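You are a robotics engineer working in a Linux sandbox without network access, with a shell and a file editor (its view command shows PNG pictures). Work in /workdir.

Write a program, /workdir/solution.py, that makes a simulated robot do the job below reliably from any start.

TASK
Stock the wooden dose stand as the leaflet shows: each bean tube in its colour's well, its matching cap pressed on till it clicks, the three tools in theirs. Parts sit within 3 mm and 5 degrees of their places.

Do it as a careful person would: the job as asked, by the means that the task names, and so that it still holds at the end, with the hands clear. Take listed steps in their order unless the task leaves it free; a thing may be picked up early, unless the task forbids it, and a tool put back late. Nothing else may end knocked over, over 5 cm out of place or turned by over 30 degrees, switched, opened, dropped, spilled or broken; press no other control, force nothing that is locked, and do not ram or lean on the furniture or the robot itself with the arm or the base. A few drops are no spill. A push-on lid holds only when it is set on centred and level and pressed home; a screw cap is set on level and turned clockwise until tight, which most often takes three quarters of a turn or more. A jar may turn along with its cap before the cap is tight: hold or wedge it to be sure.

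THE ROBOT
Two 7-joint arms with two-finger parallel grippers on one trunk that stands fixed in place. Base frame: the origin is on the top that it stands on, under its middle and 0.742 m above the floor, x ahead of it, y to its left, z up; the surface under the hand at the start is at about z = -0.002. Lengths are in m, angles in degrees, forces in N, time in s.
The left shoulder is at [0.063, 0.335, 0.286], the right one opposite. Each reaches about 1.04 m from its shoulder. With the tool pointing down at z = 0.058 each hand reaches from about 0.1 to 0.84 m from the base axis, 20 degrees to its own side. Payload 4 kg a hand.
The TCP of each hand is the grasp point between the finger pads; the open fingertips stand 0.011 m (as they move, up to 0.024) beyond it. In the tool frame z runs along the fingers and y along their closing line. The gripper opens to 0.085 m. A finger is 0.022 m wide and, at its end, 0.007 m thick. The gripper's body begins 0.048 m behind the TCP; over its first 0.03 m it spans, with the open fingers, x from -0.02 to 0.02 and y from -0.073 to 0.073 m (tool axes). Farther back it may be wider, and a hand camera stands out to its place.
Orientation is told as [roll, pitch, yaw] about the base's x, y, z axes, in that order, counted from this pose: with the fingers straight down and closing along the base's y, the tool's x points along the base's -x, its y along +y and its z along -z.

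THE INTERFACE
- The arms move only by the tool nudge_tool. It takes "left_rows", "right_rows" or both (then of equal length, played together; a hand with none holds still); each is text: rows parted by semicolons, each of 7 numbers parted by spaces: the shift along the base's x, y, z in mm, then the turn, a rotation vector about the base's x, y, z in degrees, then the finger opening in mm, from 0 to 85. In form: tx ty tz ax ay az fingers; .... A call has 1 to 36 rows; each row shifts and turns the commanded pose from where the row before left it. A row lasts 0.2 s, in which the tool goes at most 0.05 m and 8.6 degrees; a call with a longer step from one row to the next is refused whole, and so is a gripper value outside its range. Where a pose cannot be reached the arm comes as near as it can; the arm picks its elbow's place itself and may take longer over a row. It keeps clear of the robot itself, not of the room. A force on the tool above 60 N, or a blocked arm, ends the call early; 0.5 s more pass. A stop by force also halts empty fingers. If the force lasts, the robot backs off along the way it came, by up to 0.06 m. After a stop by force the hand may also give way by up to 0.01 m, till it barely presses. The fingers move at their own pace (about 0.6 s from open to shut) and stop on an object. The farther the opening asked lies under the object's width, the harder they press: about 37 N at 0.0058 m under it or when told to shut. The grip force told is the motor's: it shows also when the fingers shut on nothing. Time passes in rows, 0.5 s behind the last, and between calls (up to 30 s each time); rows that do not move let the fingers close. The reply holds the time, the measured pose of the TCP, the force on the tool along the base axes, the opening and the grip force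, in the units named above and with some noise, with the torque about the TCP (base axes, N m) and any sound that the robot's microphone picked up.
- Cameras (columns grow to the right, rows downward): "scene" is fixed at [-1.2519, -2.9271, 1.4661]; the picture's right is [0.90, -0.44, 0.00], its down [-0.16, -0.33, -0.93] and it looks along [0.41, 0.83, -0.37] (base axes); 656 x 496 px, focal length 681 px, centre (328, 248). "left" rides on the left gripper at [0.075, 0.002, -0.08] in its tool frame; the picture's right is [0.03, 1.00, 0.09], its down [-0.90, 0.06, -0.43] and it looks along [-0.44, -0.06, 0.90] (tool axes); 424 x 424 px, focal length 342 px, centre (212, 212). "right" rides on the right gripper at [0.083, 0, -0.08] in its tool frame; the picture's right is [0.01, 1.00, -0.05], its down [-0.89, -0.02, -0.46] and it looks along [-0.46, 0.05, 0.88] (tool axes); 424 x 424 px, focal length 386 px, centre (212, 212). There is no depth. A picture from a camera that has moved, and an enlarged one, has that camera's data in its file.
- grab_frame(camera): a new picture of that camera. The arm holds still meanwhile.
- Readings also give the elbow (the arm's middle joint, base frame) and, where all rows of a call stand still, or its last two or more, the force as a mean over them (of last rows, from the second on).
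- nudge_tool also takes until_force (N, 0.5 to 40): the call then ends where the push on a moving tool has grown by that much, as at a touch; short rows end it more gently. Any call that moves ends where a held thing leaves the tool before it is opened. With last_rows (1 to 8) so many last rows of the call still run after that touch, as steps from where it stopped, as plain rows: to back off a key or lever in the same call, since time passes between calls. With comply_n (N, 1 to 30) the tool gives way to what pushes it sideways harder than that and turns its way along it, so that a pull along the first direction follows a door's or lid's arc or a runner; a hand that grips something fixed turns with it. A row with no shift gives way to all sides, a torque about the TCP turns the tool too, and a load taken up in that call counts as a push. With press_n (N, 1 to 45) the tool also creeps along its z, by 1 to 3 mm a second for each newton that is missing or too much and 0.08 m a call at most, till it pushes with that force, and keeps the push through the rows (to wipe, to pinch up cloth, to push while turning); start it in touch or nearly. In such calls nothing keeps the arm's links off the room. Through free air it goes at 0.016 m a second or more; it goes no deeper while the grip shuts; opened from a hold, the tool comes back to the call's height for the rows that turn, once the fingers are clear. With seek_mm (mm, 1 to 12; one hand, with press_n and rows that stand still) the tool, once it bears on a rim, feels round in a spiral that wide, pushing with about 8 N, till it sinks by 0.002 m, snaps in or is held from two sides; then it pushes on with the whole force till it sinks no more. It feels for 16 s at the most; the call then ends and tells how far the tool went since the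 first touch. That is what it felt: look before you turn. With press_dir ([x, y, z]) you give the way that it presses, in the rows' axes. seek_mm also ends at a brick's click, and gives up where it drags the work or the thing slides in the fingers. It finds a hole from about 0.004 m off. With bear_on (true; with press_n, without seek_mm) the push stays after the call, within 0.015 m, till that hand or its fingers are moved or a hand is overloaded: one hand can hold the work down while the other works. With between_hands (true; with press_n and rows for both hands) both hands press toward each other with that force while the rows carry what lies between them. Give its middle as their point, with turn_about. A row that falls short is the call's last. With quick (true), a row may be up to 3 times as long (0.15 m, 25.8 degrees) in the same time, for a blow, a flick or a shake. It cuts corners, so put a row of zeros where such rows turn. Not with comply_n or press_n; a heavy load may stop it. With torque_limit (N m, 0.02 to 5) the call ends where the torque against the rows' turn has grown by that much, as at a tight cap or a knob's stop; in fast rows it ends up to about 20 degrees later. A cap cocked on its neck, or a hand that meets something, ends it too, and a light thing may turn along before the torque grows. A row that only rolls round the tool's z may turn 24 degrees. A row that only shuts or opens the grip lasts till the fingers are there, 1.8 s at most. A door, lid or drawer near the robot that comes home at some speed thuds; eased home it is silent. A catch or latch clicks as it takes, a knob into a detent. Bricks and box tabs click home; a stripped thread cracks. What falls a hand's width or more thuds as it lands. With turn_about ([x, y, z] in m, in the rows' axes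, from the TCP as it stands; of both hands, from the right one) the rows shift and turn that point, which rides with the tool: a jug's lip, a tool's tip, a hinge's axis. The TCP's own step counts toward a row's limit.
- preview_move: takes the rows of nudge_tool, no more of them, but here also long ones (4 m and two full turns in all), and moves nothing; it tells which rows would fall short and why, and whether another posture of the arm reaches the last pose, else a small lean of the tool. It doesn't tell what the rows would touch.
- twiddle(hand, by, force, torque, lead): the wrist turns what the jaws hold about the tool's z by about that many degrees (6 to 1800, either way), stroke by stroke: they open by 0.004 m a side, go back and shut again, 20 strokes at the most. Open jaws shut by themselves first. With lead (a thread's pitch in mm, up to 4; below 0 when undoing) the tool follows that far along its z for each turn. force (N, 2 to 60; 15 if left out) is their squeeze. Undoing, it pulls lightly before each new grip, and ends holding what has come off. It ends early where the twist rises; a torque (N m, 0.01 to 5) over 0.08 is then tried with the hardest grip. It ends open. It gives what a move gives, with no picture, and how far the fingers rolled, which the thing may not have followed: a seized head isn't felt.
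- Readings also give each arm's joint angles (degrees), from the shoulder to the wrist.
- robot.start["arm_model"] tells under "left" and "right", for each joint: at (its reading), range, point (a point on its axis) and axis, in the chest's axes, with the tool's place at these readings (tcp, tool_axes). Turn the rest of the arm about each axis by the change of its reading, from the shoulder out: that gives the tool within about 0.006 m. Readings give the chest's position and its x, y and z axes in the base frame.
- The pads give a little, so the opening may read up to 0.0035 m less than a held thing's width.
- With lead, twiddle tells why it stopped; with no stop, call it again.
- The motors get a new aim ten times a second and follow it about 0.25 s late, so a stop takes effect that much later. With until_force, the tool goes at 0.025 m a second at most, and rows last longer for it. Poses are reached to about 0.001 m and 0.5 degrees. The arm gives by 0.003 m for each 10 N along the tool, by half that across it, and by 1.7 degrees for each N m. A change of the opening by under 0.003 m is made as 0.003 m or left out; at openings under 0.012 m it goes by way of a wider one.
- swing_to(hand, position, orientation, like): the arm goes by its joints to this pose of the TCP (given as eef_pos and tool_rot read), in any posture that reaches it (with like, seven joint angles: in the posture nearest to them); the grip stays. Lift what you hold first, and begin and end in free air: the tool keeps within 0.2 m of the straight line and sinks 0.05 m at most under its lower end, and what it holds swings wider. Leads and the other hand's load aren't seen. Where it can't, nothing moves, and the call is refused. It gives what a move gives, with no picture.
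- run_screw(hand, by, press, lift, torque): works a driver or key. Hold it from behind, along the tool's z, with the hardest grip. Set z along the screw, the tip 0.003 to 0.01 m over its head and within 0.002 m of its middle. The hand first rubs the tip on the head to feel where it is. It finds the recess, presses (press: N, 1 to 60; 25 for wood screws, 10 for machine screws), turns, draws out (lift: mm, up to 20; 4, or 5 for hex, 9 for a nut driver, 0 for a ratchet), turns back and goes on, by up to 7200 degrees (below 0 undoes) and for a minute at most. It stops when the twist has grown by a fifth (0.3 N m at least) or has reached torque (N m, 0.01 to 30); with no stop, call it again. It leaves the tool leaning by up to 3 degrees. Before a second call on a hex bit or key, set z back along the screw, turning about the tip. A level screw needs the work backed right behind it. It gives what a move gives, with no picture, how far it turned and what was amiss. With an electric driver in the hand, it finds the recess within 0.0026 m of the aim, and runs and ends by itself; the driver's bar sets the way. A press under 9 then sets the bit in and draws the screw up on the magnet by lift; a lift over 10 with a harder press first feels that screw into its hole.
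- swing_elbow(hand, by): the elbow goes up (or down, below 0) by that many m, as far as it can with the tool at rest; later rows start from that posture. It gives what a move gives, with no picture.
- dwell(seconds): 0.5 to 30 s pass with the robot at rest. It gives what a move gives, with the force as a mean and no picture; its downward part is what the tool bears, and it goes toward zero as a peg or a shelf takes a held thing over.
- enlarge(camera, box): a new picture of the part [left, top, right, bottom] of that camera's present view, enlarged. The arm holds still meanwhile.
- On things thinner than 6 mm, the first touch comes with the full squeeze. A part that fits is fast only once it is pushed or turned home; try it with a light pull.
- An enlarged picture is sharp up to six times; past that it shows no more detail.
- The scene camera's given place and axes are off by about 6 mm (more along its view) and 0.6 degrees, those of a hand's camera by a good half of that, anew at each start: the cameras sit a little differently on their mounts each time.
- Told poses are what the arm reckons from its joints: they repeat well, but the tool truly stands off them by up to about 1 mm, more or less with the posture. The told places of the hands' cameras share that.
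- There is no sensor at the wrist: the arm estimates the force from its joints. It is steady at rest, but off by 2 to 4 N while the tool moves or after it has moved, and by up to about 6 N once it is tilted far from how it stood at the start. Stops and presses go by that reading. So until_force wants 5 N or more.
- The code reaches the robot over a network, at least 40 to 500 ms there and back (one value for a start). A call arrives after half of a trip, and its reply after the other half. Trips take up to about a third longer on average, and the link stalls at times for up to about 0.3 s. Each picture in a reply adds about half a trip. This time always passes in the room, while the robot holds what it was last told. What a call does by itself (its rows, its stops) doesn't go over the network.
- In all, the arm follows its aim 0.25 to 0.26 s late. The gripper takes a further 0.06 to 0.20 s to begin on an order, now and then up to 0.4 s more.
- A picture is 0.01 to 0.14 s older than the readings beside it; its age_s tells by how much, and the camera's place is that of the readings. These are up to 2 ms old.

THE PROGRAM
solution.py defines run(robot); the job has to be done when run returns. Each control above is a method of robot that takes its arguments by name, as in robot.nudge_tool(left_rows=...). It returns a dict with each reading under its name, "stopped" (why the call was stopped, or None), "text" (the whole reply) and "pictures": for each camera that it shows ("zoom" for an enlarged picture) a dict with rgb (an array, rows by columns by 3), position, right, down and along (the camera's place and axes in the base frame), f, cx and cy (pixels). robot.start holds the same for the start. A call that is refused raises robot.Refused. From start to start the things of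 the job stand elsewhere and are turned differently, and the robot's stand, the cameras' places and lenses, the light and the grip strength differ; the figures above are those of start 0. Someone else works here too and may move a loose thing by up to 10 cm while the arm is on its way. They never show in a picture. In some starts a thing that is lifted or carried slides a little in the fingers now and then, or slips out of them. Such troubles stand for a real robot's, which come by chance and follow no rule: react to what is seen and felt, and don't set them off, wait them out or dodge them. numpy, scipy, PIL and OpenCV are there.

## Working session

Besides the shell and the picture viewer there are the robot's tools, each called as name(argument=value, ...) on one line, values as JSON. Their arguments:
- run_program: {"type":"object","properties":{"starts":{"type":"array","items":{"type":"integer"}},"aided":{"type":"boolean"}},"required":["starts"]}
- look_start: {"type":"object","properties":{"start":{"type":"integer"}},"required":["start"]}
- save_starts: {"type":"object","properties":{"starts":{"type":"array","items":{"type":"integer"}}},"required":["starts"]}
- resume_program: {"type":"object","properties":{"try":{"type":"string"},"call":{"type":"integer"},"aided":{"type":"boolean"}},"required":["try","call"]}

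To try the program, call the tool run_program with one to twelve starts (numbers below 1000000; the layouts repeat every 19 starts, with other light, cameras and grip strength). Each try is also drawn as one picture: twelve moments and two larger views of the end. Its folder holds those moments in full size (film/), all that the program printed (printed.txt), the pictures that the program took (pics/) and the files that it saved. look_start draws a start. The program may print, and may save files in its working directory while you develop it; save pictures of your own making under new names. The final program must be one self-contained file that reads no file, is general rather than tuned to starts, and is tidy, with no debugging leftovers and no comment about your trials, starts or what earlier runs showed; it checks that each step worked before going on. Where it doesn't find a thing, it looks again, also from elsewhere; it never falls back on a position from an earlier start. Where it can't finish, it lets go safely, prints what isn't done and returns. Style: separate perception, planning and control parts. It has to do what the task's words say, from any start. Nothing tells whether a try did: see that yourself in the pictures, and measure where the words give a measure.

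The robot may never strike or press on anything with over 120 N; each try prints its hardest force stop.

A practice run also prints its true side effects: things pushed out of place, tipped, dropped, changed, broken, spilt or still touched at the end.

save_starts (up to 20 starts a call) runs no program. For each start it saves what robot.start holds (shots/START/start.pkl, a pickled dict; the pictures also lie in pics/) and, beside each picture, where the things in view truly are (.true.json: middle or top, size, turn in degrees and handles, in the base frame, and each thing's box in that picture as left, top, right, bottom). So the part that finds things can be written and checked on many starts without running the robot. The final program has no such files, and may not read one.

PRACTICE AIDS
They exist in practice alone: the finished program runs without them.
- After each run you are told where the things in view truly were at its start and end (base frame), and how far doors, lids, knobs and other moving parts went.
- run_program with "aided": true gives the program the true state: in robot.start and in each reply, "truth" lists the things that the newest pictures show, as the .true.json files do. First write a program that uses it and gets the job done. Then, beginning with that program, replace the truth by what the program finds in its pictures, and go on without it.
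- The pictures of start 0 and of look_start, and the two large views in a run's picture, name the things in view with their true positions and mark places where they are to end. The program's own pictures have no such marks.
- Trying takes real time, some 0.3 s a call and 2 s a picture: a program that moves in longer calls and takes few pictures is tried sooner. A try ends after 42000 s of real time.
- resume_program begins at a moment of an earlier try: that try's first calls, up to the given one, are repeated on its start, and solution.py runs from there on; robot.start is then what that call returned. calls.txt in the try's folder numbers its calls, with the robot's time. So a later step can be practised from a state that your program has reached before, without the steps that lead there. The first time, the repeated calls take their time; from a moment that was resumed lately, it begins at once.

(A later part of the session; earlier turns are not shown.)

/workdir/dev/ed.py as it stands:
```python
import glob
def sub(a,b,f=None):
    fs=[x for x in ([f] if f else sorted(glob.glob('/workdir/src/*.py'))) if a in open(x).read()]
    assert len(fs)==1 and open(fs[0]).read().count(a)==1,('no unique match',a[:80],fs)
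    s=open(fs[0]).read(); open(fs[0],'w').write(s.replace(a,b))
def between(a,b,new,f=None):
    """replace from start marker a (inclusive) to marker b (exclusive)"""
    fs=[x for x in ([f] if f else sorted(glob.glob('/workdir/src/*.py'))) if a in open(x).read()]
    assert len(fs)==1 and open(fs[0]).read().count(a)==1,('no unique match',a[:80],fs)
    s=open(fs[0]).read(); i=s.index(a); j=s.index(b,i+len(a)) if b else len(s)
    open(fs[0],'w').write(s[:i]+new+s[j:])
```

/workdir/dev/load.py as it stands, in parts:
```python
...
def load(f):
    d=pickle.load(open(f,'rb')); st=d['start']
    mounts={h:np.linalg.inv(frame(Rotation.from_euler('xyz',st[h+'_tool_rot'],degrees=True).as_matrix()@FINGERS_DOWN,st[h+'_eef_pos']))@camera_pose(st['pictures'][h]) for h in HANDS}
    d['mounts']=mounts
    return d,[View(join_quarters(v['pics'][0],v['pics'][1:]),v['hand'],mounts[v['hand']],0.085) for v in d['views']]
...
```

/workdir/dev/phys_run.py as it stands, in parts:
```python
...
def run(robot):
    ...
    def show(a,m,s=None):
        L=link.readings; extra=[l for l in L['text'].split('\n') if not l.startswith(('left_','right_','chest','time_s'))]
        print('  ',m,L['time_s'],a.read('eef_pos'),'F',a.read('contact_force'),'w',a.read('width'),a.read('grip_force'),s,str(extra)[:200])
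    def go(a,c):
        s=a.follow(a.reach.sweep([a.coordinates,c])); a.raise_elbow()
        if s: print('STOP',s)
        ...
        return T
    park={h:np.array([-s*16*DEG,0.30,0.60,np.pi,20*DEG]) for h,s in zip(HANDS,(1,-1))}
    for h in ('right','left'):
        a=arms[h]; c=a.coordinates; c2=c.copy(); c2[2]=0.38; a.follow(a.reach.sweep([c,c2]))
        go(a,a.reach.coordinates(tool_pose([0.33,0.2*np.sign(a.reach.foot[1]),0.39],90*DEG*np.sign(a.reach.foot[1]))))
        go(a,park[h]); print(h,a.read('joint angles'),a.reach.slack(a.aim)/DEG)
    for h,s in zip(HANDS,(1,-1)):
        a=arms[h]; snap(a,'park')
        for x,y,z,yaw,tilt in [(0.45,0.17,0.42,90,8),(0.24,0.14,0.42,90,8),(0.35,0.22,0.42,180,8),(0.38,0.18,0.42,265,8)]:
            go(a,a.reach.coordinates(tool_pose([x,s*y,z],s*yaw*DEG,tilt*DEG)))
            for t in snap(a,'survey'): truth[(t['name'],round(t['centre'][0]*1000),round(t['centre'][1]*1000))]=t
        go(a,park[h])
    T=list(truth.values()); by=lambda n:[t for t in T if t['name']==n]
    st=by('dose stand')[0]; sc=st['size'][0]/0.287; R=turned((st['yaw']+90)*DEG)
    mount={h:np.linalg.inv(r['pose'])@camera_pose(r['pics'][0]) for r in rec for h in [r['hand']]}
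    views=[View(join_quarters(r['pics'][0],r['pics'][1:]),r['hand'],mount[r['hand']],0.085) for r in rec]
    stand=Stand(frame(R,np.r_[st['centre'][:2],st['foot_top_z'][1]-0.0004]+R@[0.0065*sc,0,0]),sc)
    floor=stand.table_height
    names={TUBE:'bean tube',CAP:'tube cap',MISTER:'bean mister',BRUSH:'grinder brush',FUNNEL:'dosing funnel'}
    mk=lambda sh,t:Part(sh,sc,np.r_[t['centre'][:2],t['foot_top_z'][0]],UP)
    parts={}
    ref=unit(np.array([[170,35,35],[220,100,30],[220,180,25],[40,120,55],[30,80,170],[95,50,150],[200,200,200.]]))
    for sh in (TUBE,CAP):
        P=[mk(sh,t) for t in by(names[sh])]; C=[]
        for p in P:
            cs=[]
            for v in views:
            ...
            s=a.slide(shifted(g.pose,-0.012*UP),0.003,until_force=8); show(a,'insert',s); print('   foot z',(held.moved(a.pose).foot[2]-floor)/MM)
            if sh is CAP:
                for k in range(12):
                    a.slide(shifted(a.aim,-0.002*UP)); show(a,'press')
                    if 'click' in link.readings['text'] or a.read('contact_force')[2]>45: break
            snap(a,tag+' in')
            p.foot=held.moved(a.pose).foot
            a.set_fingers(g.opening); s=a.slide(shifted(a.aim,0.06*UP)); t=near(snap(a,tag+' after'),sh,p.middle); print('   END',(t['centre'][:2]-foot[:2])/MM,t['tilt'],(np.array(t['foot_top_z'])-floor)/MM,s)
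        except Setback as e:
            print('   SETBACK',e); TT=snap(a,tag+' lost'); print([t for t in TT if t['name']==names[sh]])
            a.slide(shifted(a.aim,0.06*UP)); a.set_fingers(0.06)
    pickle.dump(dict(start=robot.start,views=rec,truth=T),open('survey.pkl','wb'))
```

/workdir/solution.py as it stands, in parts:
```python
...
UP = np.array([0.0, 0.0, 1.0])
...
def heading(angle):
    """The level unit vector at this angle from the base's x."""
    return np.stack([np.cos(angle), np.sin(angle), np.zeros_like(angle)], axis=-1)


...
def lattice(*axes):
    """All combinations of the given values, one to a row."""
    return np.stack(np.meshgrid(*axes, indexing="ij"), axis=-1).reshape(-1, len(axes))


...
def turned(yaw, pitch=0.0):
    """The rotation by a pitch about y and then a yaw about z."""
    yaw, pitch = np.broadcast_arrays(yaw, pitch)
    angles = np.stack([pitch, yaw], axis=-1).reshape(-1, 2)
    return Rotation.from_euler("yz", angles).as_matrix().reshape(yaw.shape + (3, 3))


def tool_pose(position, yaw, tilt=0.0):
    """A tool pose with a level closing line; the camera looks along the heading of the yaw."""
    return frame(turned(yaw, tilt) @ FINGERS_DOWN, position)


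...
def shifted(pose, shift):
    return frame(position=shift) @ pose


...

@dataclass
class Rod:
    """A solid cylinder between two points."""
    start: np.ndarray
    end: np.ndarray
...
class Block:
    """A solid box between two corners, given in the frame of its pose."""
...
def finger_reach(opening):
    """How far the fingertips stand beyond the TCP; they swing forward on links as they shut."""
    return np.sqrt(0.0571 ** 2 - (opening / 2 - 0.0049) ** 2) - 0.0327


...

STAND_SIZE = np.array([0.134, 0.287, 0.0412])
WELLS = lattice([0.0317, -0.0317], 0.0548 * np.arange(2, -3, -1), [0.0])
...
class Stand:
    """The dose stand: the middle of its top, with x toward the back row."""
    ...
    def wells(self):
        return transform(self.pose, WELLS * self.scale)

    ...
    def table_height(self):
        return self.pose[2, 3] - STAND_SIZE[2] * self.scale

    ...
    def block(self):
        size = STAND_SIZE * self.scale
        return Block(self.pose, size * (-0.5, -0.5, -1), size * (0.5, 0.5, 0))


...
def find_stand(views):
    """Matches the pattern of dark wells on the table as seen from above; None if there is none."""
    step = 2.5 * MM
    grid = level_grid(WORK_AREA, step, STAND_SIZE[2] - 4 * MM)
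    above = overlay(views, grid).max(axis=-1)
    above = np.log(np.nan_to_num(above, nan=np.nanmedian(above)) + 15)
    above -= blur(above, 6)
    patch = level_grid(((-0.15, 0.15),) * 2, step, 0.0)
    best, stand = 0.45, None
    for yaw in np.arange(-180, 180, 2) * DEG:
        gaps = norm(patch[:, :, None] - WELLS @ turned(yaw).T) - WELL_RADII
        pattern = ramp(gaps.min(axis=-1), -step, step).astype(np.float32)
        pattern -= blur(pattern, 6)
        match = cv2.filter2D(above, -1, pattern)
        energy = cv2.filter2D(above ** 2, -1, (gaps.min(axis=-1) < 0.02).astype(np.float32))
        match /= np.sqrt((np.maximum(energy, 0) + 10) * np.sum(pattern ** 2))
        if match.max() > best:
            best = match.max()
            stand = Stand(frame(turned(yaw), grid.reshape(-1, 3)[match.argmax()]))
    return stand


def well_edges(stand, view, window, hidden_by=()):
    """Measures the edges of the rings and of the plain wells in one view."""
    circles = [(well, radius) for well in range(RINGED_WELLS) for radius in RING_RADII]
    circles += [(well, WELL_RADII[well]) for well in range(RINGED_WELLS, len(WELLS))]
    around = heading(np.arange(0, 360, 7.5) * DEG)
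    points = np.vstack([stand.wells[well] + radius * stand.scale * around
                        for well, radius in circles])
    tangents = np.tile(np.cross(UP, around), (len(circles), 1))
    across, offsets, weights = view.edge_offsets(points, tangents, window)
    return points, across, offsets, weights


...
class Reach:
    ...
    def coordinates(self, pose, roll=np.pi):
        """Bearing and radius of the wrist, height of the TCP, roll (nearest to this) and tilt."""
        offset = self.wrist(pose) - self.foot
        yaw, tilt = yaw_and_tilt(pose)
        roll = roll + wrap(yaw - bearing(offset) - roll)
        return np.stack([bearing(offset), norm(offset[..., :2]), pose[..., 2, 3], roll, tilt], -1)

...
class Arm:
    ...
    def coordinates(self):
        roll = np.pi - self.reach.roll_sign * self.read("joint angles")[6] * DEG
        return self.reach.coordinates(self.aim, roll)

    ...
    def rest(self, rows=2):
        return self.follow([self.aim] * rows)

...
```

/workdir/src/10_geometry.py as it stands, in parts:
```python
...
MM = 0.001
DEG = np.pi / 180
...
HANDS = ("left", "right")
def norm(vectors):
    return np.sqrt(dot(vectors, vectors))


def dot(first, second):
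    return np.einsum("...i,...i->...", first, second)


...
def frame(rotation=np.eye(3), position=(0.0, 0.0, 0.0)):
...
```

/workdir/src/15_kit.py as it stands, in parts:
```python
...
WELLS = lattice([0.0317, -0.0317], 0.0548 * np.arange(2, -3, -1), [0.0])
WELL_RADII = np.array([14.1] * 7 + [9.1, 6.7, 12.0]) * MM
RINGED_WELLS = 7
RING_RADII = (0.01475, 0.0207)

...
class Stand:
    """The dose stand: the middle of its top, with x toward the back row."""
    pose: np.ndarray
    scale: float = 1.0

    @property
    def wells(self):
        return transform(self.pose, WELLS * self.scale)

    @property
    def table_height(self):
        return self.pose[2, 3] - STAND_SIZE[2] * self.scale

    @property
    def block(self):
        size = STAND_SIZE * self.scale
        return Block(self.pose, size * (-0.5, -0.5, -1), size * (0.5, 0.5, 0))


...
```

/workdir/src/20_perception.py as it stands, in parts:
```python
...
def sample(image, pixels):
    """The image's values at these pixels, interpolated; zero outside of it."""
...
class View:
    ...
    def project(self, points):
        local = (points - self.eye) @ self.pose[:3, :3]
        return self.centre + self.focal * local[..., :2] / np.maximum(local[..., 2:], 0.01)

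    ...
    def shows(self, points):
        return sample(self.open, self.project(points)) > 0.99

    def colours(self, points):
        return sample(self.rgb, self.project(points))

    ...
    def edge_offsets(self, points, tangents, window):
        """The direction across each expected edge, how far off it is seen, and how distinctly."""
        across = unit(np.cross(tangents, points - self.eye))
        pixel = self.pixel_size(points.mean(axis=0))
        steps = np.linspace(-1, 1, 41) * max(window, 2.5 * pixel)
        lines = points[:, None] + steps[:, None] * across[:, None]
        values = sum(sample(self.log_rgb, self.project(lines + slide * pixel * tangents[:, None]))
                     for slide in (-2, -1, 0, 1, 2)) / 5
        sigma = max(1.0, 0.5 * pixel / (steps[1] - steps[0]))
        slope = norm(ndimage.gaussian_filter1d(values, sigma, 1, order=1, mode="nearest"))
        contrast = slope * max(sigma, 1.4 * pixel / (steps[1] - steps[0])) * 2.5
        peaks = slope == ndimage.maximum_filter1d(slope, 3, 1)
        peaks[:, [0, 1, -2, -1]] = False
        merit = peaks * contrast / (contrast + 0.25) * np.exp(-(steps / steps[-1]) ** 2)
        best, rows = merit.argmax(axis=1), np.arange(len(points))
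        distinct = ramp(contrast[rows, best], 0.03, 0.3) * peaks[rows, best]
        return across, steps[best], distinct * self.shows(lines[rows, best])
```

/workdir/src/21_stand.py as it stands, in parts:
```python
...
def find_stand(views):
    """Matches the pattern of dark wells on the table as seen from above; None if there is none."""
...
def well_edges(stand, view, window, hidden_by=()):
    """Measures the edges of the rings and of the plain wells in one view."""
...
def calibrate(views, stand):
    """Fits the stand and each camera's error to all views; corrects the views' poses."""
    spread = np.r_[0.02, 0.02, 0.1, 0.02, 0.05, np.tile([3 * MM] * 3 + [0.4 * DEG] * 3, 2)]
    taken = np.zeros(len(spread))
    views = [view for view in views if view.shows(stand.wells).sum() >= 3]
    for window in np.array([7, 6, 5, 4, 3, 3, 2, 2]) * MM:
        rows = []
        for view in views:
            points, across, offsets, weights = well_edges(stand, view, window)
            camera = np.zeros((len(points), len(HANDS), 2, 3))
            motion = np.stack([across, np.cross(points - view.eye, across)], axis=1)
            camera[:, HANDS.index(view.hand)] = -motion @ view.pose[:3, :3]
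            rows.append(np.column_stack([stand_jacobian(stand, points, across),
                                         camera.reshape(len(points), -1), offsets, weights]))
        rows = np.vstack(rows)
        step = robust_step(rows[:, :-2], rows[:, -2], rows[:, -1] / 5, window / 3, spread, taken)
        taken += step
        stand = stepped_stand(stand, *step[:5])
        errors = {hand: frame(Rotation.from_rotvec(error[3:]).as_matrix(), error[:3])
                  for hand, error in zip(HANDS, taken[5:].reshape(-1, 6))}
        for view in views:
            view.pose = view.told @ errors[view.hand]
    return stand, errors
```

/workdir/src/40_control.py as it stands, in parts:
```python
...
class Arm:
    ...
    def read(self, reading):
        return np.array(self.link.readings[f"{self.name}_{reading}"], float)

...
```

```bash
cd /workdir && cat > dev/cal.py <<'E'
exec(open('/workdir/dev/load.py').read())
for s in sys.argv[1:]:
    d,views=load(f'runs/009_start{s}/survey.pkl')
    stand,err=calibrate(views,find_stand(views))
    circles = [(well, radius) for well in range(RINGED_WELLS) for radius in RING_RADII]+[(well, WELL_RADII[well]) for well in range(RINGED_WELLS, len(WELLS))]
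    wi=np.repeat([c[0] for c in circles],48); ri=np.repeat([0,1]*7+[2,3,4],48)
    obs=[]
    for k,v in enumerate(views):
        if v.shows(stand.wells).sum()<3: continue
        P,A,O,W=well_edges(stand,v,0.002); m=W>0.5
        obs.append((v,v.project(P+A*O[:,None])[m],wi[m],ri[m],k))
    def res(x,split=False):
        out=[]
        for v,uv,w,r,k in obs:
            c=x[27:].reshape(2,-1)[HANDS.index(v.hand)]
            pose=v.told@frame(Rotation.from_rotvec(c[3:6]*DEG).as_matrix(),c[:3]*MM)
            p=(uv-v.centre)/v.focal*(1+c[6]/100); p=p*(1+c[7]/100*dot(p,p))[:,None]
            ray=np.c_[p,np.ones(len(p))]@pose[:3,:3].T
            z=stand.pose[2,3]+x[25]*MM+x[26]*MM*(r<2)
            X=pose[:3,3]+ray*((z-pose[2,3])/ray[:,2])[:,None]
            X=(X-stand.pose[:3,3])@stand.pose[:3,:3]/MM
            out.append(norm(X[:,:2]-x[:20].reshape(10,2)[w])-x[20:25][r])
        return out if split else np.hstack(out+[x[27:]*0.01])
    x0=np.r_[WELLS[:,:2].ravel()*stand.scale/MM,np.array([14.75,20.7,9.1,6.7,12])*stand.scale,0,0,np.zeros(16)]
    for i,h in enumerate(HANDS): x0[27+8*i:33+8*i]=np.r_[err[h][:3,3]/MM,Rotation.from_matrix(err[h][:3,:3]).as_rotvec()/DEG]
    f=least_squares(res,x0,loss='cauchy',f_scale=0.3,max_nfev=30); x=f.x
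    t=[t for t in d['truth'] if t['name']=='dose stand']
    print(s,t,'\n scale %.4f'%stand.scale,'top',stand.pose[:3,3].round(4),(stand.pose[2,3]/MM+x[25]).round(2),'ring',x[26].round(2))
    print(' res0',np.round([np.median(abs(r)) for r in res(x0,1)],2),'\n res1',np.round([np.median(abs(r)) for r in res(x,1)],2))
    print(' x',x[:20:2].round(2),'y',x[1:20:2].round(2),'r',x[20:25].round(2),'\n',x[27:].reshape(2,-1).round(2),[v.focal for v in views[::10]])
E
python3 dev/cal.py 0 4 16
```

```text
0 [{'name': 'dose stand', 'centre': [0.305, -0.037, 0.019], 'size': [0.287, 0.134, 0.041], 'yaw': -90.0, 'tilt': 0, 'foot_top_z': [-0.002, 0.04]}] 
 scale 0.9946 top [ 0.3115 -0.0374  0.0407] 41.44 ring 0.15
 res0 [0.53 0.51 0.6  0.8  0.9  0.5  0.44 0.5  0.41 0.31 0.32 0.3  0.32 0.64 0.41 0.3  0.43 0.3  0.33] 
 res1 [0.17 0.16 0.18 0.18 0.28 0.21 0.13 0.22 0.23 0.11 0.17 0.18 0.19 0.18 0.12 0.3  0.61 0.12 0.32]
 x [ 31.47  31.48  31.53  31.5   31.57 -31.69 -31.6  -31.61 -31.64 -31.59] y [ 109.04   54.56    0.01  -54.55 -109.16  109.07   54.51    0.04  -54.61 -109.2 ] r [13.76 20.71  8.84  6.4  11.27] 
 [[-3.79  3.25 -6.03  0.35 -0.15 -0.16 -0.21 -0.22]
 [-2.14  6.32  2.84  0.19  0.03  0.05  0.32  0.16]] [683.4, 771.2]
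4 [] 
 scale 0.9763 top [0.3201 0.0433 0.041 ] 40.47 ring 0.19
 res0 [0.3  0.31 0.31 0.31 0.51 0.36 0.3  0.11 0.27 0.11 0.34 0.34 0.3  0.37 0.5  0.1 ] 
 res1 [0.11 0.18 0.2  0.13 0.18 0.13 0.3  0.14 0.12 0.11 0.09 0.12 0.26 0.3  0.52 0.15]
 x [ 30.97  30.97  30.97  30.88  30.95 -31.12 -31.03 -31.03 -31.07 -31.02] y [ 107.09   53.55    0.01  -53.54 -107.15  107.13   53.55    0.04  -53.53 -107.11] r [13.7  20.26  8.82  6.45 11.19] 
 [[ 0.91  0.92  5.36  0.28  0.3  -0.   -0.15 -0.34]
 [-4.21  1.1   2.63  0.    0.04 -0.36  0.2  -0.65]] [677.6, 829.2]
16 [{'name': 'dose stand', 'centre': [0.291, -0.019, 0.017], 'size': [0.296, 0.138, 0.042], 'yaw': -100.0, 'tilt': 0, 'foot_top_z': [-0.005, 0.038]}] 
 scale 1.0206 top [ 0.2969 -0.0202  0.04  ] 40.91 ring 0.57
 res0 [0.62 0.65 0.62 0.89 0.96 0.85 0.6  0.55 0.6  0.51 0.52 0.54 0.5  0.61 0.81 0.8  0.54 0.96 0.52 0.52] 
 res1 [0.14 0.21 0.42 0.16 0.8  0.25 0.66 0.19 0.35 0.55 0.16 0.33 0.12 0.14 0.25 0.21 0.48 1.08 0.28 0.37]
 x [ 32.4   32.36  32.41  32.5   32.58 -32.4  -32.39 -32.49 -32.44 -32.39] y [ 111.95   55.98    0.03  -55.96 -112.09  111.98   55.98    0.02  -56.06 -112.25] r [14.03 21.32  8.93  6.35 11.39] 
 [[-2.55  4.46 -6.55 -0.18  0.55 -0.5  -0.47 -0.24]
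 [ 5.35  4.75 -0.16  0.58 -0.13  0.19  0.59 -0.01]] [765.0, 706.2]
```

```bash
cd /workdir && cat > /tmp/e.py <<'E'
exec(open('/workdir/dev/ed.py').read())
between('''        values = sum(sample(self.log_rgb''','''        peaks = slope ==''','''        values = sum(self.colours(lines + slide * pixel * tangents[:, None])
                     for slide in (-2, -1, 0, 1, 2)) / 5
        sigma = max(1.0, 0.8 * pixel / (steps[1] - steps[0]))
        slopes = ndimage.gaussian_filter1d(values, sigma, 1, order=1, mode="nearest")
        slope = norm(slopes / (values.mean(axis=1, keepdims=True) + 25))
        contrast = slope * max(sigma, 1.4 * pixel / (steps[1] - steps[0])) * 2.5
''')
sub("RING_RADII = (0.01475, 0.0207)","RING_RADII = (0.0207,)")
sub("np.r_[0.02, 0.02, 0.1, 0.02, 0.05, np.tile([3 * MM] * 3","np.r_[0.02, 0.02, 0.1, 0.001 * MM, 0.05, np.tile([4 * MM] * 3")
E
python3 /tmp/e.py; cat > dev/cal.py <<'E'
exec(open('/workdir/dev/load.py').read())
def truth_scale(d):
    # best (floor, scale) consistent with the rounded truth
    T=d['truth']; tube=min([t for t in T if t['name']=='bean tube'],key=lambda t:t['centre'][2])
    g=lambda n:[t for t in T if t['name']==n][0]
    return tube,g('tube cap'),g('dosing funnel'),g('bean mister'),g('grinder brush')
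for s in sys.argv[1:]:
    d,views=load(f'runs/009_start{s}/survey.pkl'); tt=truth_scale(d)
    floor=np.mean([[t['foot_top_z'][0],t['centre'][2]-t['size'][2]/2,t['foot_top_z'][1]-t['size'][2]] for t in tt[:3]]); sc=(tt[0]['size'][2]+tt[3]['size'][2]+tt[4]['size'][2])/0.287
    st=find_stand(views); st.pose[2,3]=floor+0.0412*sc
    stand,err=calibrate(views,st)
    R=[]
    for v in views:
        if v.shows(stand.wells).sum()<3: continue
        P,A,O,W=well_edges(stand,v,0.002); m=W>0.5
        rad=np.sign(dot(A,P-np.repeat(stand.wells,48,0)))*O
        R.append([np.median(abs(O[m]))]+[np.median(rad[k][m[k]]) if m[k].any() else np.nan for k in (slice(0,336),slice(336,384),slice(384,432),slice(432,480))])
    R=np.array(R)/MM
    print(s,[(t['centre'],t['size']) for t in d['truth'] if t['name']=='dose stand'],'floor %.1f sc %.3f'%(floor/MM,sc),'fit %.4f'%stand.scale,stand.pose[:3,3].round(4),'dr',np.nanmedian(R,0)[1:].round(2))
    print('   ',R[:,0].round(2),*[np.r_[err[h][:3,3]/MM,Rotation.from_matrix(err[h][:3,:3]).as_rotvec()/DEG].round(1) for h in HANDS])
E
python3 dev/cal.py 0 4 5 6 11 12 14 16
```

```text
0 [([0.305, -0.037, 0.019], [0.287, 0.134, 0.041])] floor -1.7 sc 1.000 fit 0.9958 [ 0.3115 -0.0375  0.0395] dr [ 0.   -0.05 -0.1  -0.5 ]
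    [0.2  0.2  0.15 0.1  0.3  0.2  0.5  0.4  0.2  0.1  0.2  0.2  0.2  0.2  0.1  0.3  0.3  0.2  0.3 ] [-3.4  1.9 -3.1  0.3 -0.2 -0.2] [-2.1  5.5  3.2  0.2 -0.   0.1]
4 [] floor -1.1 sc 0.986 fit 0.9776 [0.32   0.0433 0.0395] dr [ 0.   0.   0.  -0.4]
    [0.1 0.2 0.2 0.1 0.3 0.1 0.2 0.2 0.2 0.1 0.  0.1 0.3 0.3 0.6 0.1] [ 1.   0.1  7.2  0.2  0.3 -0. ] [-4.4  0.4  3.3 -0.   0.1 -0.4]
5 [([0.318, 0.034, 0.02], [0.294, 0.137, 0.042])] floor -1.8 sc 1.024 fit 1.0180 [0.3246 0.0339 0.0404] dr [ 0.   0.   0.  -0.5]
    [0.1 0.1 0.2 0.1 0.1 0.2 0.2 0.2 0.1 0.1 0.1 0.3 0.1 0.1 0.1 0.4 0.1 0.4 0.3] [-1.5 -0.9  0.4 -0.2  0.2  0. ] [ 1.4  3.8 -3.2 -0.2  0.  -0.1]
6 [([0.354, 0.081, 0.017], [0.281, 0.131, 0.04])] floor -3.1 sc 0.979 fit 0.9722 [0.3594 0.0815 0.0373] dr [ 0.   -0.08  0.   -0.5 ]
    [0.2 0.3 0.1 0.2 0.1 0.2 0.1 0.1 0.1 0.1 0.3 0.1 0.1 0.1 0.1 0.2] [ 2.6  3.   0.  -0.2 -0.2 -0.2] [-1.2  1.9 -3.5  0.   0.   0.1]
11 [] floor -7.2 sc 1.035 fit 1.0304 [0.3251 0.0563 0.0355] dr [ 0.   0.  -0.1 -0.5]
    [0.1 0.2 0.3 0.2 0.3 0.3 0.2 0.1 0.2 0.2 0.2 0.2 0.1 0.2 0.3 0.2 0.2] [-1.6 -0.8  4.4 -0.3 -0.1 -0.1] [ 4.7 -0.3 -6.6 -0.1 -0.2  0.3]
12 [([0.262, -0.046, 0.012], [0.28, 0.13, 0.04])] floor -7.9 sc 0.972 fit 0.9693 [ 0.2684 -0.0464  0.0321] dr [ 0.    0.    0.   -0.45]
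    [0.1 0.1 0.1 0.1 0.1 0.1 0.2 0.2 0.1 0.2 0.  0.2 0.1 0.3 0.1 0.3 0.2 0.1 0.4] [-2.7  4.1 -0.3  0.3 -0.2  0. ] [ 4.5  1.   1.3 -0.3  0.1  0. ]
14 [([0.37, -0.041, 0.019], [0.292, 0.136, 0.042])] floor -2.2 sc 1.017 fit 1.0143 [ 0.3767 -0.0419  0.0397] dr [ 0.   0.   0.  -0.4]
    [0.2 0.2 0.1 0.1 0.5 0.2 0.3 0.3 0.1 0.1 0.2 0.3 0.1 0.3 0.3 0.1 0.3 0.2] [-0.1  3.2  2.9 -0.   0.3  0.5] [ 2.   0.6  0.3  0.3  0.  -0.2]
16 [([0.291, -0.019, 0.017], [0.296, 0.138, 0.042])] floor -4.8 sc 1.031 fit 1.0222 [ 0.2968 -0.0203  0.0377] dr [ 0.1  -0.15 -0.2  -0.63]
    [0.2  0.3  0.4  0.2  0.6  0.35 0.4  0.8  0.6  0.3  0.2  0.3  0.2  0.3  0.4  0.4  0.5  0.7  0.7  0.6 ] [-1.4  2.5 -1.1 -0.3  0.4 -0.5] [ 5.9  3.2  0.5  0.5 -0.2  0.2]
```

```bash
cd /workdir && cat > /tmp/e.py <<'E'
exec(open('/workdir/dev/ed.py').read())
between("STAND_SIZE = np","\n\n@dataclass\nclass Stand",'''STAND_HEIGHT = 0.0412
STAND_CORNERS = np.array([[-0.073, -0.1435, -STAND_HEIGHT], [0.061, 0.1435, 0.0]])
WELLS = lattice([0.03155, -0.03155], 0.0545 * np.arange(2, -3, -1), [0.0])
WELL_RADII = np.array([14.0] * 7 + [9.05, 6.6, 11.45]) * MM
RINGED_WELLS = 7
RING_RADIUS = 0.0206
''')
sub("self.pose[2, 3] - STAND_SIZE[2] * self.scale","self.pose[2, 3] - STAND_HEIGHT * self.scale")
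sub('''        size = STAND_SIZE * self.scale
        return Block(self.pose, size * (-0.5, -0.5, -1), size * (0.5, 0.5, 0))''','''        return Block(self.pose, *STAND_CORNERS * self.scale)''')
sub("STAND_SIZE[2] - 4 * MM","STAND_HEIGHT - 4 * MM")
between("    circles = [(well, radius) for well","    across, offsets, weights = view",'''    radii = np.where(np.arange(len(WELLS)) < RINGED_WELLS, RING_RADIUS, WELL_RADII) * stand.scale
    around = heading(np.arange(0, 360, 7.5) * DEG)
    points = np.vstack([well + radius * around for well, radius in zip(stand.wells, radii)])
    tangents = np.tile(np.cross(UP, around), (len(WELLS), 1))
''')
f='/workdir/dev/phys_run.py'
sub("(0.38,0.18,0.42,265,8)]","(0.38,0.18,0.42,265,8),(0.31,0.0,0.24,270,0),(0.30,0.0,0.24,180,-15),(0.31,0.0,0.24,90,15),(0.32,0.0,0.24,0,0)]",f)
sub("    st=by('dose stand')[0]; sc=st['size'][0]/0.287; R=turned((st['yaw']+90)*DEG)\n","",f)
between("    stand=Stand(frame(R","    floor=stand",'''    stand=find_stand(views); zs=[]
    for h in HANDS:
        a=arms[h]; a.opening=0; g=tool_pose((stand.wells[7]+stand.wells[8])/2+finger_reach(0)*UP,np.pi)
        go(a,a.reach.coordinates(shifted(g,0.2*UP))); a.slide(shifted(g,0.02*UP),0.04); a.rest(3); show(a,'before')
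        s=a.slide(shifted(g,-0.02*UP),0.002,until_force=6); show(a,'touch',s); a.rest(3); show(a,'rest'); zs.append(a.pose[2,3]-finger_reach(0))
        for k in range(5): a.slide(shifted(a.aim,0.001*UP)); a.rest(2); show(a,'up')
        a.slide(shifted(g,0.2*UP),0.04); a.opening=0.085; go(a,park[h])
    stand.pose[2,3]=np.mean(zs); stand,err=calibrate(views,stand); sc=stand.scale; print(zs,stand,by('dose stand'),by('tube cap')[0])
''',f)
E
python3 /tmp/e.py; cat src/*.py dev/phys_run.py > solution.py && python3 -c "import solution"
```

```text
(no output)
```

run_program(starts=[0,4], aided=true)

```text
start 0: the program crashed; ended at 153 s after 174 calls; force stops 0; side effects: none; picture: runs/011_start0/film.png
truly, at the start (base frame, m): bean tube middle [0.084, 0.156, 0.049], turned -40.0 degrees; bean tube middle [0.433, 0.103, 0.049], turned -127.0 degrees; bean tube middle [0.144, 0.103, 0.049], turned -107.0 degrees; bean tube middle [0.337, 0.326, 0.049], turned -142.0 degrees; bean tube middle [0.407, 0.047, 0.049], turned 66.0 degrees; bean tube middle [0.401, 0.341, 0.049], turned -41.0 degrees; bean tube middle [0.15, 0.225, 0.049], turned -94.0 degrees; bean mister middle [0.366, 0.229, 0.044], turned -144.0 degrees; grinder brush middle [0.469, 0.169, 0.057], turned -82.0 degrees; dosing funnel middle [0.586, 0.17, 0.022], turned -14.0 degrees; tube cap middle [0.198, 0.021, 0.007], turned -38.0 degrees; tube cap middle [0.287, -0.25, 0.007], turned 60.0 degrees; tube cap middle [0.348, -0.235, 0.007], turned 13.0 degrees; tube cap middle [0.091, -0.079, 0.007], turned 115.0 degrees; tube cap middle [0.288, -0.322, 0.007], turned -112.0 degrees; dose stand middle [0.305, -0.037, 0.019], turned -90.0 degrees
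truly, at the end (base frame, m): bean tube middle [0.084, 0.156, 0.049], turned -40.0 degrees; bean tube middle [0.433, 0.103, 0.049], turned -127.0 degrees; bean tube middle [0.144, 0.103, 0.049], turned -107.0 degrees; bean tube middle [0.337, 0.326, 0.049], turned -142.0 degrees; bean tube middle [0.407, 0.047, 0.049], turned 66.0 degrees; bean tube middle [0.401, 0.341, 0.049], turned -41.0 degrees; bean tube middle [0.15, 0.225, 0.049], turned -94.0 degrees; bean mister middle [0.366, 0.229, 0.044], turned -144.0 degrees; grinder brush middle [0.469, 0.169, 0.057], turned -82.0 degrees; dosing funnel middle [0.586, 0.17, 0.022], turned -14.0 degrees; tube cap middle [0.363, -0.341, 0.007], turned -143.0 degrees; tube cap middle [0.198, 0.021, 0.007], turned -38.0 degrees; tube cap middle [0.178, -0.078, 0.007], turned -97.0 degrees; tube cap middle [0.287, -0.25, 0.007], turned 60.0 degrees; tube cap middle [0.348, -0.235, 0.007], turned 13.0 degrees; tube cap middle [0.091, -0.079, 0.007], turned 115.0 degrees
Traceback (most recent call last):
  File "solution.py", line 905, in run
    lf=by('leaflet')[0]; L=frame(turned((lf['yaw']+90)*DEG),np.r_[lf['centre'][:2],floor]); w,dp,hh=lf['size']
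       ~~~~~~~~~~~~~^^^
IndexError: list index out of range

start 4: the program crashed; ended at 174 s after 174 calls; force stops 0; side effects: none; picture: runs/011_start4/film.png
truly, at the start (base frame, m): bean tube middle [0.323, 0.225, 0.048], turned -53.0 degrees; bean tube middle [0.16, 0.376, 0.048], turned -97.0 degrees; bean tube middle [0.438, 0.064, 0.048], turned -176.0 degrees; bean tube middle [0.425, 0.334, 0.054], turned -133.0 degrees; bean tube middle [0.519, 0.406, 0.048], turned -176.0 degrees; bean tube middle [0.149, 0.295, 0.048], turned -176.0 degrees; bean tube middle [0.439, 0.419, 0.048], turned -5.0 degrees; bean mister middle [0.372, 0.334, 0.044], turned -141.0 degrees; grinder brush middle [0.477, 0.28, 0.057], turned -13.0 degrees; dosing funnel middle [0.342, 0.402, 0.022], turned 142.0 degrees; tube cap middle [0.172, -0.023, 0.007], turned 26.0 degrees; tube cap middle [0.429, -0.044, 0.007], turned -36.0 degrees; tube cap middle [0.368, -0.185, 0.007], turned -56.0 degrees; tube cap middle [0.288, -0.142, 0.007], turned -108.0 degrees; tube cap middle [0.211, -0.16, 0.007], turned -162.0 degrees; tube cap middle [0.523, -0.265, 0.007], turned -36.0 degrees
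truly, at the end (base frame, m): bean tube middle [0.323, 0.225, 0.048], turned -53.0 degrees; bean tube middle [0.16, 0.376, 0.048], turned -97.0 degrees; bean tube middle [0.438, 0.064, 0.048], turned -176.0 degrees; bean tube middle [0.425, 0.334, 0.054], turned -133.0 degrees; bean tube middle [0.519, 0.406, 0.048], turned -176.0 degrees; bean tube middle [0.149, 0.295, 0.048], turned -176.0 degrees; bean tube middle [0.439, 0.419, 0.048], turned -5.0 degrees; bean mister middle [0.372, 0.334, 0.044], turned -141.0 degrees; grinder brush middle [0.477, 0.28, 0.057], turned -13.0 degrees; dosing funnel middle [0.342, 0.402, 0.022], turned 142.0 degrees; tube cap middle [0.172, -0.023, 0.007], turned 26.0 degrees; tube cap middle [0.429, -0.044, 0.007], turned -36.0 degrees; tube cap middle [0.368, -0.185, 0.007], turned -56.0 degrees; tube cap middle [0.288, -0.142, 0.007], turned -108.0 degrees; tube cap middle [0.211, -0.16, 0.007], turned -162.0 degrees; tube cap middle [0.523, -0.265, 0.007], turned -36.0 degrees
Traceback (most recent call last):
  File "solution.py", line 905, in run
    lf=by('leaflet')[0]; L=frame(turned((lf['yaw']+90)*DEG),np.r_[lf['centre'][:2],floor]); w,dp,hh=lf['size']
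       ~~~~~~~~~~~~~^^^
IndexError: list index out of range
```

```bash
cd /workdir && cut -c1-170 runs/011_start0/log.txt | head -24; cat > /tmp/e.py <<'E'
exec(open('/workdir/dev/ed.py').read())
f='/workdir/dev/phys_run.py'
sub("lf=by('leaflet')[0];","lf={'centre': [0.582, -0.074, 0.122], 'size': [0.39, 0.179, 0.246], 'yaw': -92.0};",f)
sub("        except Setback as e:\n            print('   SETBACK',e);","        except Exception as e:\n            import traceback; traceback.print_exc(file=sys.stdout); print('   SETBACK',e);",f)
E
python3 /tmp/e.py; cat src/*.py dev/phys_run.py > solution.py && python3 -c "import solution"
```

```text
right [ 21.2   6.2   7.4  47.3  -1.8 106.4   1.1] 5.528236993177227
left [ 20.8   6.    6.8  47.8  -1.6 106.1   0.9] 5.540111751911388
   before 111.8 [ 0.2817 -0.066   0.0804] F [ 0.6 -0.6  1.6] w 0.0 30.1 None ["left joints allow a turn about the tool's z of: [290.0, -170.0]"]
   touch 114.7 [ 0.2821 -0.0667  0.0637] F [-1.1  0.2  1.9] w 0.0 29.8 stopped in row 11 (left hand): the force on the tool changed by as much as was asked; the commanded
   rest 115.9 [ 0.2821 -0.0668  0.0637] F [-1.2  0.4  3.2] w 0.0 29.3 None ["left joints allow a turn about the tool's z of: [290.0, -170.0]"]
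   up 117.6 [ 0.2821 -0.0667  0.0647] F [-1.3  0.2  1.2] w 0.0 29.5 None ["left joints allow a turn about the tool's z of: [290.0, -170.0]"]
   up 119.3 [ 0.2819 -0.0666  0.0655] F [-1.3  0.3  0.7] w 0.0 29.6 None ["left joints allow a turn about the tool's z of: [290.0, -170.0]"]
   up 121.0 [ 0.2817 -0.0669  0.0666] F [-1.7  0.2  0.2] w 0.0 29.6 None ["left joints allow a turn about the tool's z of: [290.0, -170.0]"]
   up 122.7 [ 0.2819 -0.0666  0.0678] F [-1.6 -0.2 -0.3] w 0.0 29.1 None ["left joints allow a turn about the tool's z of: [290.0, -170.0]"]
   up 124.4 [ 0.2818 -0.0662  0.0689] F [-1.5  0.1 -0.5] w 0.0 29.2 None ["left joints allow a turn about the tool's z of: [290.0, -170.0]"]
   before 135.5 [ 0.2816 -0.0659  0.0805] F [-0.2  0.4  0.6] w 0.0 29.9 None ["right joints allow a turn about the tool's z of: [200.0, -290.0]"]
   touch 138.6 [ 0.2817 -0.0658  0.063 ] F [-0.8 -1.7  1.4] w 0.0 29.7 stopped in row 12 (right hand): the force on the tool changed by as much as was asked; the commande
   rest 139.7 [ 0.2816 -0.0657  0.063 ] F [-0.7 -1.6  1.1] w 0.0 29.9 None ["right joints allow a turn about the tool's z of: [190.0, -300.0]"]
   up 141.4 [ 0.2815 -0.0654  0.064 ] F [ 0.3 -1.   0.5] w 0.0 29.9 None ["right joints allow a turn about the tool's z of: [190.0, -300.0]"]
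   up 143.1 [ 0.2815 -0.0655  0.0648] F [-0.7 -1.7 -0.4] w 0.0 29.8 None ["right joints allow a turn about the tool's z of: [190.0, -300.0]"]
   up 144.8 [ 0.2816 -0.0656  0.0659] F [ 0.  -0.7 -0.2] w 0.0 29.9 None ["right joints allow a turn about the tool's z of: [190.0, -300.0]"]
   up 146.5 [ 0.2815 -0.0655  0.0667] F [0.5 0.6 1.3] w 0.0 29.5 None ["right joints allow a turn about the tool's z of: [190.0, -300.0]"]
   up 148.2 [ 0.2815 -0.0656  0.0679] F [ 0.   0.1 -0.2] w 0.0 29.6 None ["right joints allow a turn about the tool's z of: [190.0, -300.0]"]
[np.float64(0.03951063368255893), np.float64(0.03881063368255892)] Stand(pose=array([[ 1.    ,  0.0026,  0.    ,  0.3114],
       [-0.0026,  1.    ,  0.    , -0.0373],
       [ 0.    ,  0.    ,  1.    ,  0.0392],
       [ 0.    ,  0.    ,  0.    ,  1.    ]]), scale=np.float64(1.0006203816638555)) [{'name': 'dose stand', 'centre': [0.305, -0.037, 0.019], 'size': [0.287, 0.134, 0.04
```

run_program(starts=[0], aided=true)

```text
start 0: the program ran to its end; ended at 214 s after 310 calls; force stops 0; side effects: none; picture: runs/012_start0/film.png
truly, at the start (base frame, m): bean tube middle [0.084, 0.156, 0.049], turned -40.0 degrees; bean tube middle [0.433, 0.103, 0.049], turned -127.0 degrees; bean tube middle [0.144, 0.103, 0.049], turned -107.0 degrees; bean tube middle [0.337, 0.326, 0.049], turned -142.0 degrees; bean tube middle [0.407, 0.047, 0.049], turned 66.0 degrees; bean tube middle [0.401, 0.341, 0.049], turned -41.0 degrees; bean tube middle [0.15, 0.225, 0.049], turned -94.0 degrees; bean mister middle [0.366, 0.229, 0.044], turned -144.0 degrees; grinder brush middle [0.469, 0.169, 0.057], turned -82.0 degrees; dosing funnel middle [0.586, 0.17, 0.022], turned -14.0 degrees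; tube cap middle [0.198, 0.021, 0.007], turned -38.0 degrees; tube cap middle [0.287, -0.25, 0.007], turned 60.0 degrees; tube cap middle [0.348, -0.235, 0.007], turned 13.0 degrees; tube cap middle [0.091, -0.079, 0.007], turned 115.0 degrees; tube cap middle [0.288, -0.322, 0.007], turned -112.0 degrees; dose stand middle [0.305, -0.037, 0.019], turned -90.0 degrees
truly, at the end (base frame, m): bean tube middle [0.084, 0.156, 0.049], turned -40.0 degrees; bean tube middle [0.433, 0.103, 0.049], turned -127.0 degrees; bean tube middle [0.144, 0.103, 0.049], turned -107.0 degrees; bean tube middle [0.337, 0.326, 0.049], turned -142.0 degrees; bean tube middle [0.407, 0.047, 0.049], turned 66.0 degrees; bean tube middle [0.401, 0.341, 0.049], turned -41.0 degrees; bean tube middle [0.15, 0.225, 0.049], turned -94.0 degrees; bean mister middle [0.366, 0.229, 0.044], turned -144.0 degrees; grinder brush middle [0.469, 0.169, 0.057], turned -82.0 degrees; dosing funnel middle [0.586, 0.17, 0.022], turned -14.0 degrees; tube cap middle [0.363, -0.341, 0.007], turned -143.0 degrees; tube cap middle [0.198, 0.021, 0.007], turned -38.0 degrees; tube cap middle [0.178, -0.078, 0.007], turned -97.0 degrees; tube cap middle [0.287, -0.25, 0.007], turned 60.0 degrees; tube cap middle [0.348, -0.235, 0.007], turned 13.0 degrees; tube cap middle [0.091, -0.079, 0.007], turned 115.0 degrees
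```

```bash
cd /workdir && tail -n +23 runs/012_start0/log.txt | cut -c1-190 | grep -v "^  *\(lift\|grip\|down\)\|{'name" | head -90
```

```text
== tube 0 [ 0.084  0.156 -0.002]
   grasp [-255.  -12.] 1.0137978173804056 0.0162966251373291
Traceback (most recent call last):
  File "solution.py", line 932, in run
    a.opening=g.opening; travel(a,g.above,hand_hull(round(g.opening,3)),obs+[p.rod])
                         ~~~~~~^^^^^^^^^^^^^^^^^^^^^^^^^^^^^^^^^^^^^^^^^^^^^^^^^^^^^
  File "solution.py", line 912, in travel
    if r is None: raise Setback('no route')
                  ^^^^^^^^^^^^^^^^^^^^^^^^^
<run_path>.Setback: no route
   SETBACK no route
== tube 1 [ 0.433  0.103 -0.002]
   grasp [75. -0.] 1.2742782481805481 0.02703857421875
Traceback (most recent call last):
  File "solution.py", line 932, in run
    a.opening=g.opening; travel(a,g.above,hand_hull(round(g.opening,3)),obs+[p.rod])
                         ~~~~~~^^^^^^^^^^^^^^^^^^^^^^^^^^^^^^^^^^^^^^^^^^^^^^^^^^^^^
  File "solution.py", line 912, in travel
    if r is None: raise Setback('no route')
                  ^^^^^^^^^^^^^^^^^^^^^^^^^
<run_path>.Setback: no route
   SETBACK no route
== tube 2 [ 0.144  0.103 -0.002]
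   grasp [-255.   -0.] 1.1597792138613763 0.028984785079956055
Traceback (most recent call last):
  File "solution.py", line 932, in run
    a.opening=g.opening; travel(a,g.above,hand_hull(round(g.opening,3)),obs+[p.rod])
                         ~~~~~~^^^^^^^^^^^^^^^^^^^^^^^^^^^^^^^^^^^^^^^^^^^^^^^^^^^^^
  File "solution.py", line 912, in travel
    if r is None: raise Setback('no route')
                  ^^^^^^^^^^^^^^^^^^^^^^^^^
<run_path>.Setback: no route
   SETBACK no route
== tube 3 [ 0.337  0.326 -0.002]
   grasp [-180.   -0.] 1.2547184301565724 0.027137279510498047
Traceback (most recent call last):
  File "solution.py", line 932, in run
    a.opening=g.opening; travel(a,g.above,hand_hull(round(g.opening,3)),obs+[p.rod])
                         ~~~~~~^^^^^^^^^^^^^^^^^^^^^^^^^^^^^^^^^^^^^^^^^^^^^^^^^^^^^
  File "solution.py", line 912, in travel
    if r is None: raise Setback('no route')
                  ^^^^^^^^^^^^^^^^^^^^^^^^^
<run_path>.Setback: no route
   SETBACK no route
== tube 4 [ 0.407  0.047 -0.002]
   grasp [75. -0.] 1.2747313605237995 0.02911686897277832
Traceback (most recent call last):
  File "solution.py", line 932, in run
    a.opening=g.opening; travel(a,g.above,hand_hull(round(g.opening,3)),obs+[p.rod])
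                         ~~~~~~^^^^^^^^^^^^^^^^^^^^^^^^^^^^^^^^^^^^^^^^^^^^^^^^^^^^^
  File "solution.py", line 912, in travel
    if r is None: raise Setback('no route')
                  ^^^^^^^^^^^^^^^^^^^^^^^^^
<run_path>.Setback: no route
   SETBACK no route
== cap 0 [ 0.363 -0.341 -0.002]
Traceback (most recent call last):
  File "solution.py", line 925, in run
    travel(b,b.reach.pose(park[b.name]),hand_hull(0.05),[*fixtures,*a.reach.body(a.pose,a.read('elbow'))]); b.raise_elbow()
    ~~~~~~^^^^^^^^^^^^^^^^^^^^^^^^^^^^^^^^^^^^^^^^^^^^^^^^^^^^^^^^^^^^^^^^^^^^^^^^^^^^^^^^^^^^^^^^^^^^^^^^
  File "solution.py", line 912, in travel
    if r is None: raise Setback('no route')
                  ^^^^^^^^^^^^^^^^^^^^^^^^^
<run_path>.Setback: no route
   SETBACK no route
== cap 1 [ 0.198  0.021 -0.002]
Traceback (most recent call last):
  File "solution.py", line 925, in run
    travel(b,b.reach.pose(park[b.name]),hand_hull(0.05),[*fixtures,*a.reach.body(a.pose,a.read('elbow'))]); b.raise_elbow()
    ~~~~~~^^^^^^^^^^^^^^^^^^^^^^^^^^^^^^^^^^^^^^^^^^^^^^^^^^^^^^^^^^^^^^^^^^^^^^^^^^^^^^^^^^^^^^^^^^^^^^^^
  File "solution.py", line 912, in travel
    if r is None: raise Setback('no route')
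                  ^^^^^^^^^^^^^^^^^^^^^^^^^
<run_path>.Setback: no route
   SETBACK no route
== cap 2 [ 0.178 -0.078 -0.002]
Traceback (most recent call last):
  File "solution.py", line 925, in run
    travel(b,b.reach.pose(park[b.name]),hand_hull(0.05),[*fixtures,*a.reach.body(a.pose,a.read('elbow'))]); b.raise_elbow()
    ~~~~~~^^^^^^^^^^^^^^^^^^^^^^^^^^^^^^^^^^^^^^^^^^^^^^^^^^^^^^^^^^^^^^^^^^^^^^^^^^^^^^^^^^^^^^^^^^^^^^^^
  File "solution.py", line 912, in travel
    if r is None: raise Setback('no route')
                  ^^^^^^^^^^^^^^^^^^^^^^^^^
<run_path>.Setback: no route
   SETBACK no route
== cap 3 [ 0.287 -0.25  -0.002]
Traceback (most recent call last):
  File "solution.py", line 925, in run
    travel(b,b.reach.pose(park[b.name]),hand_hull(0.05),[*fixtures,*a.reach.body(a.pose,a.read('elbow'))]); b.raise_elbow()
    ~~~~~~^^^^^^^^^^^^^^^^^^^^^^^^^^^^^^^^^^^^^^^^^^^^^^^^^^^^^^^^^^^^^^^^^^^^^^^^^^^^^^^^^^^^^^^^^^^^^^^^
```

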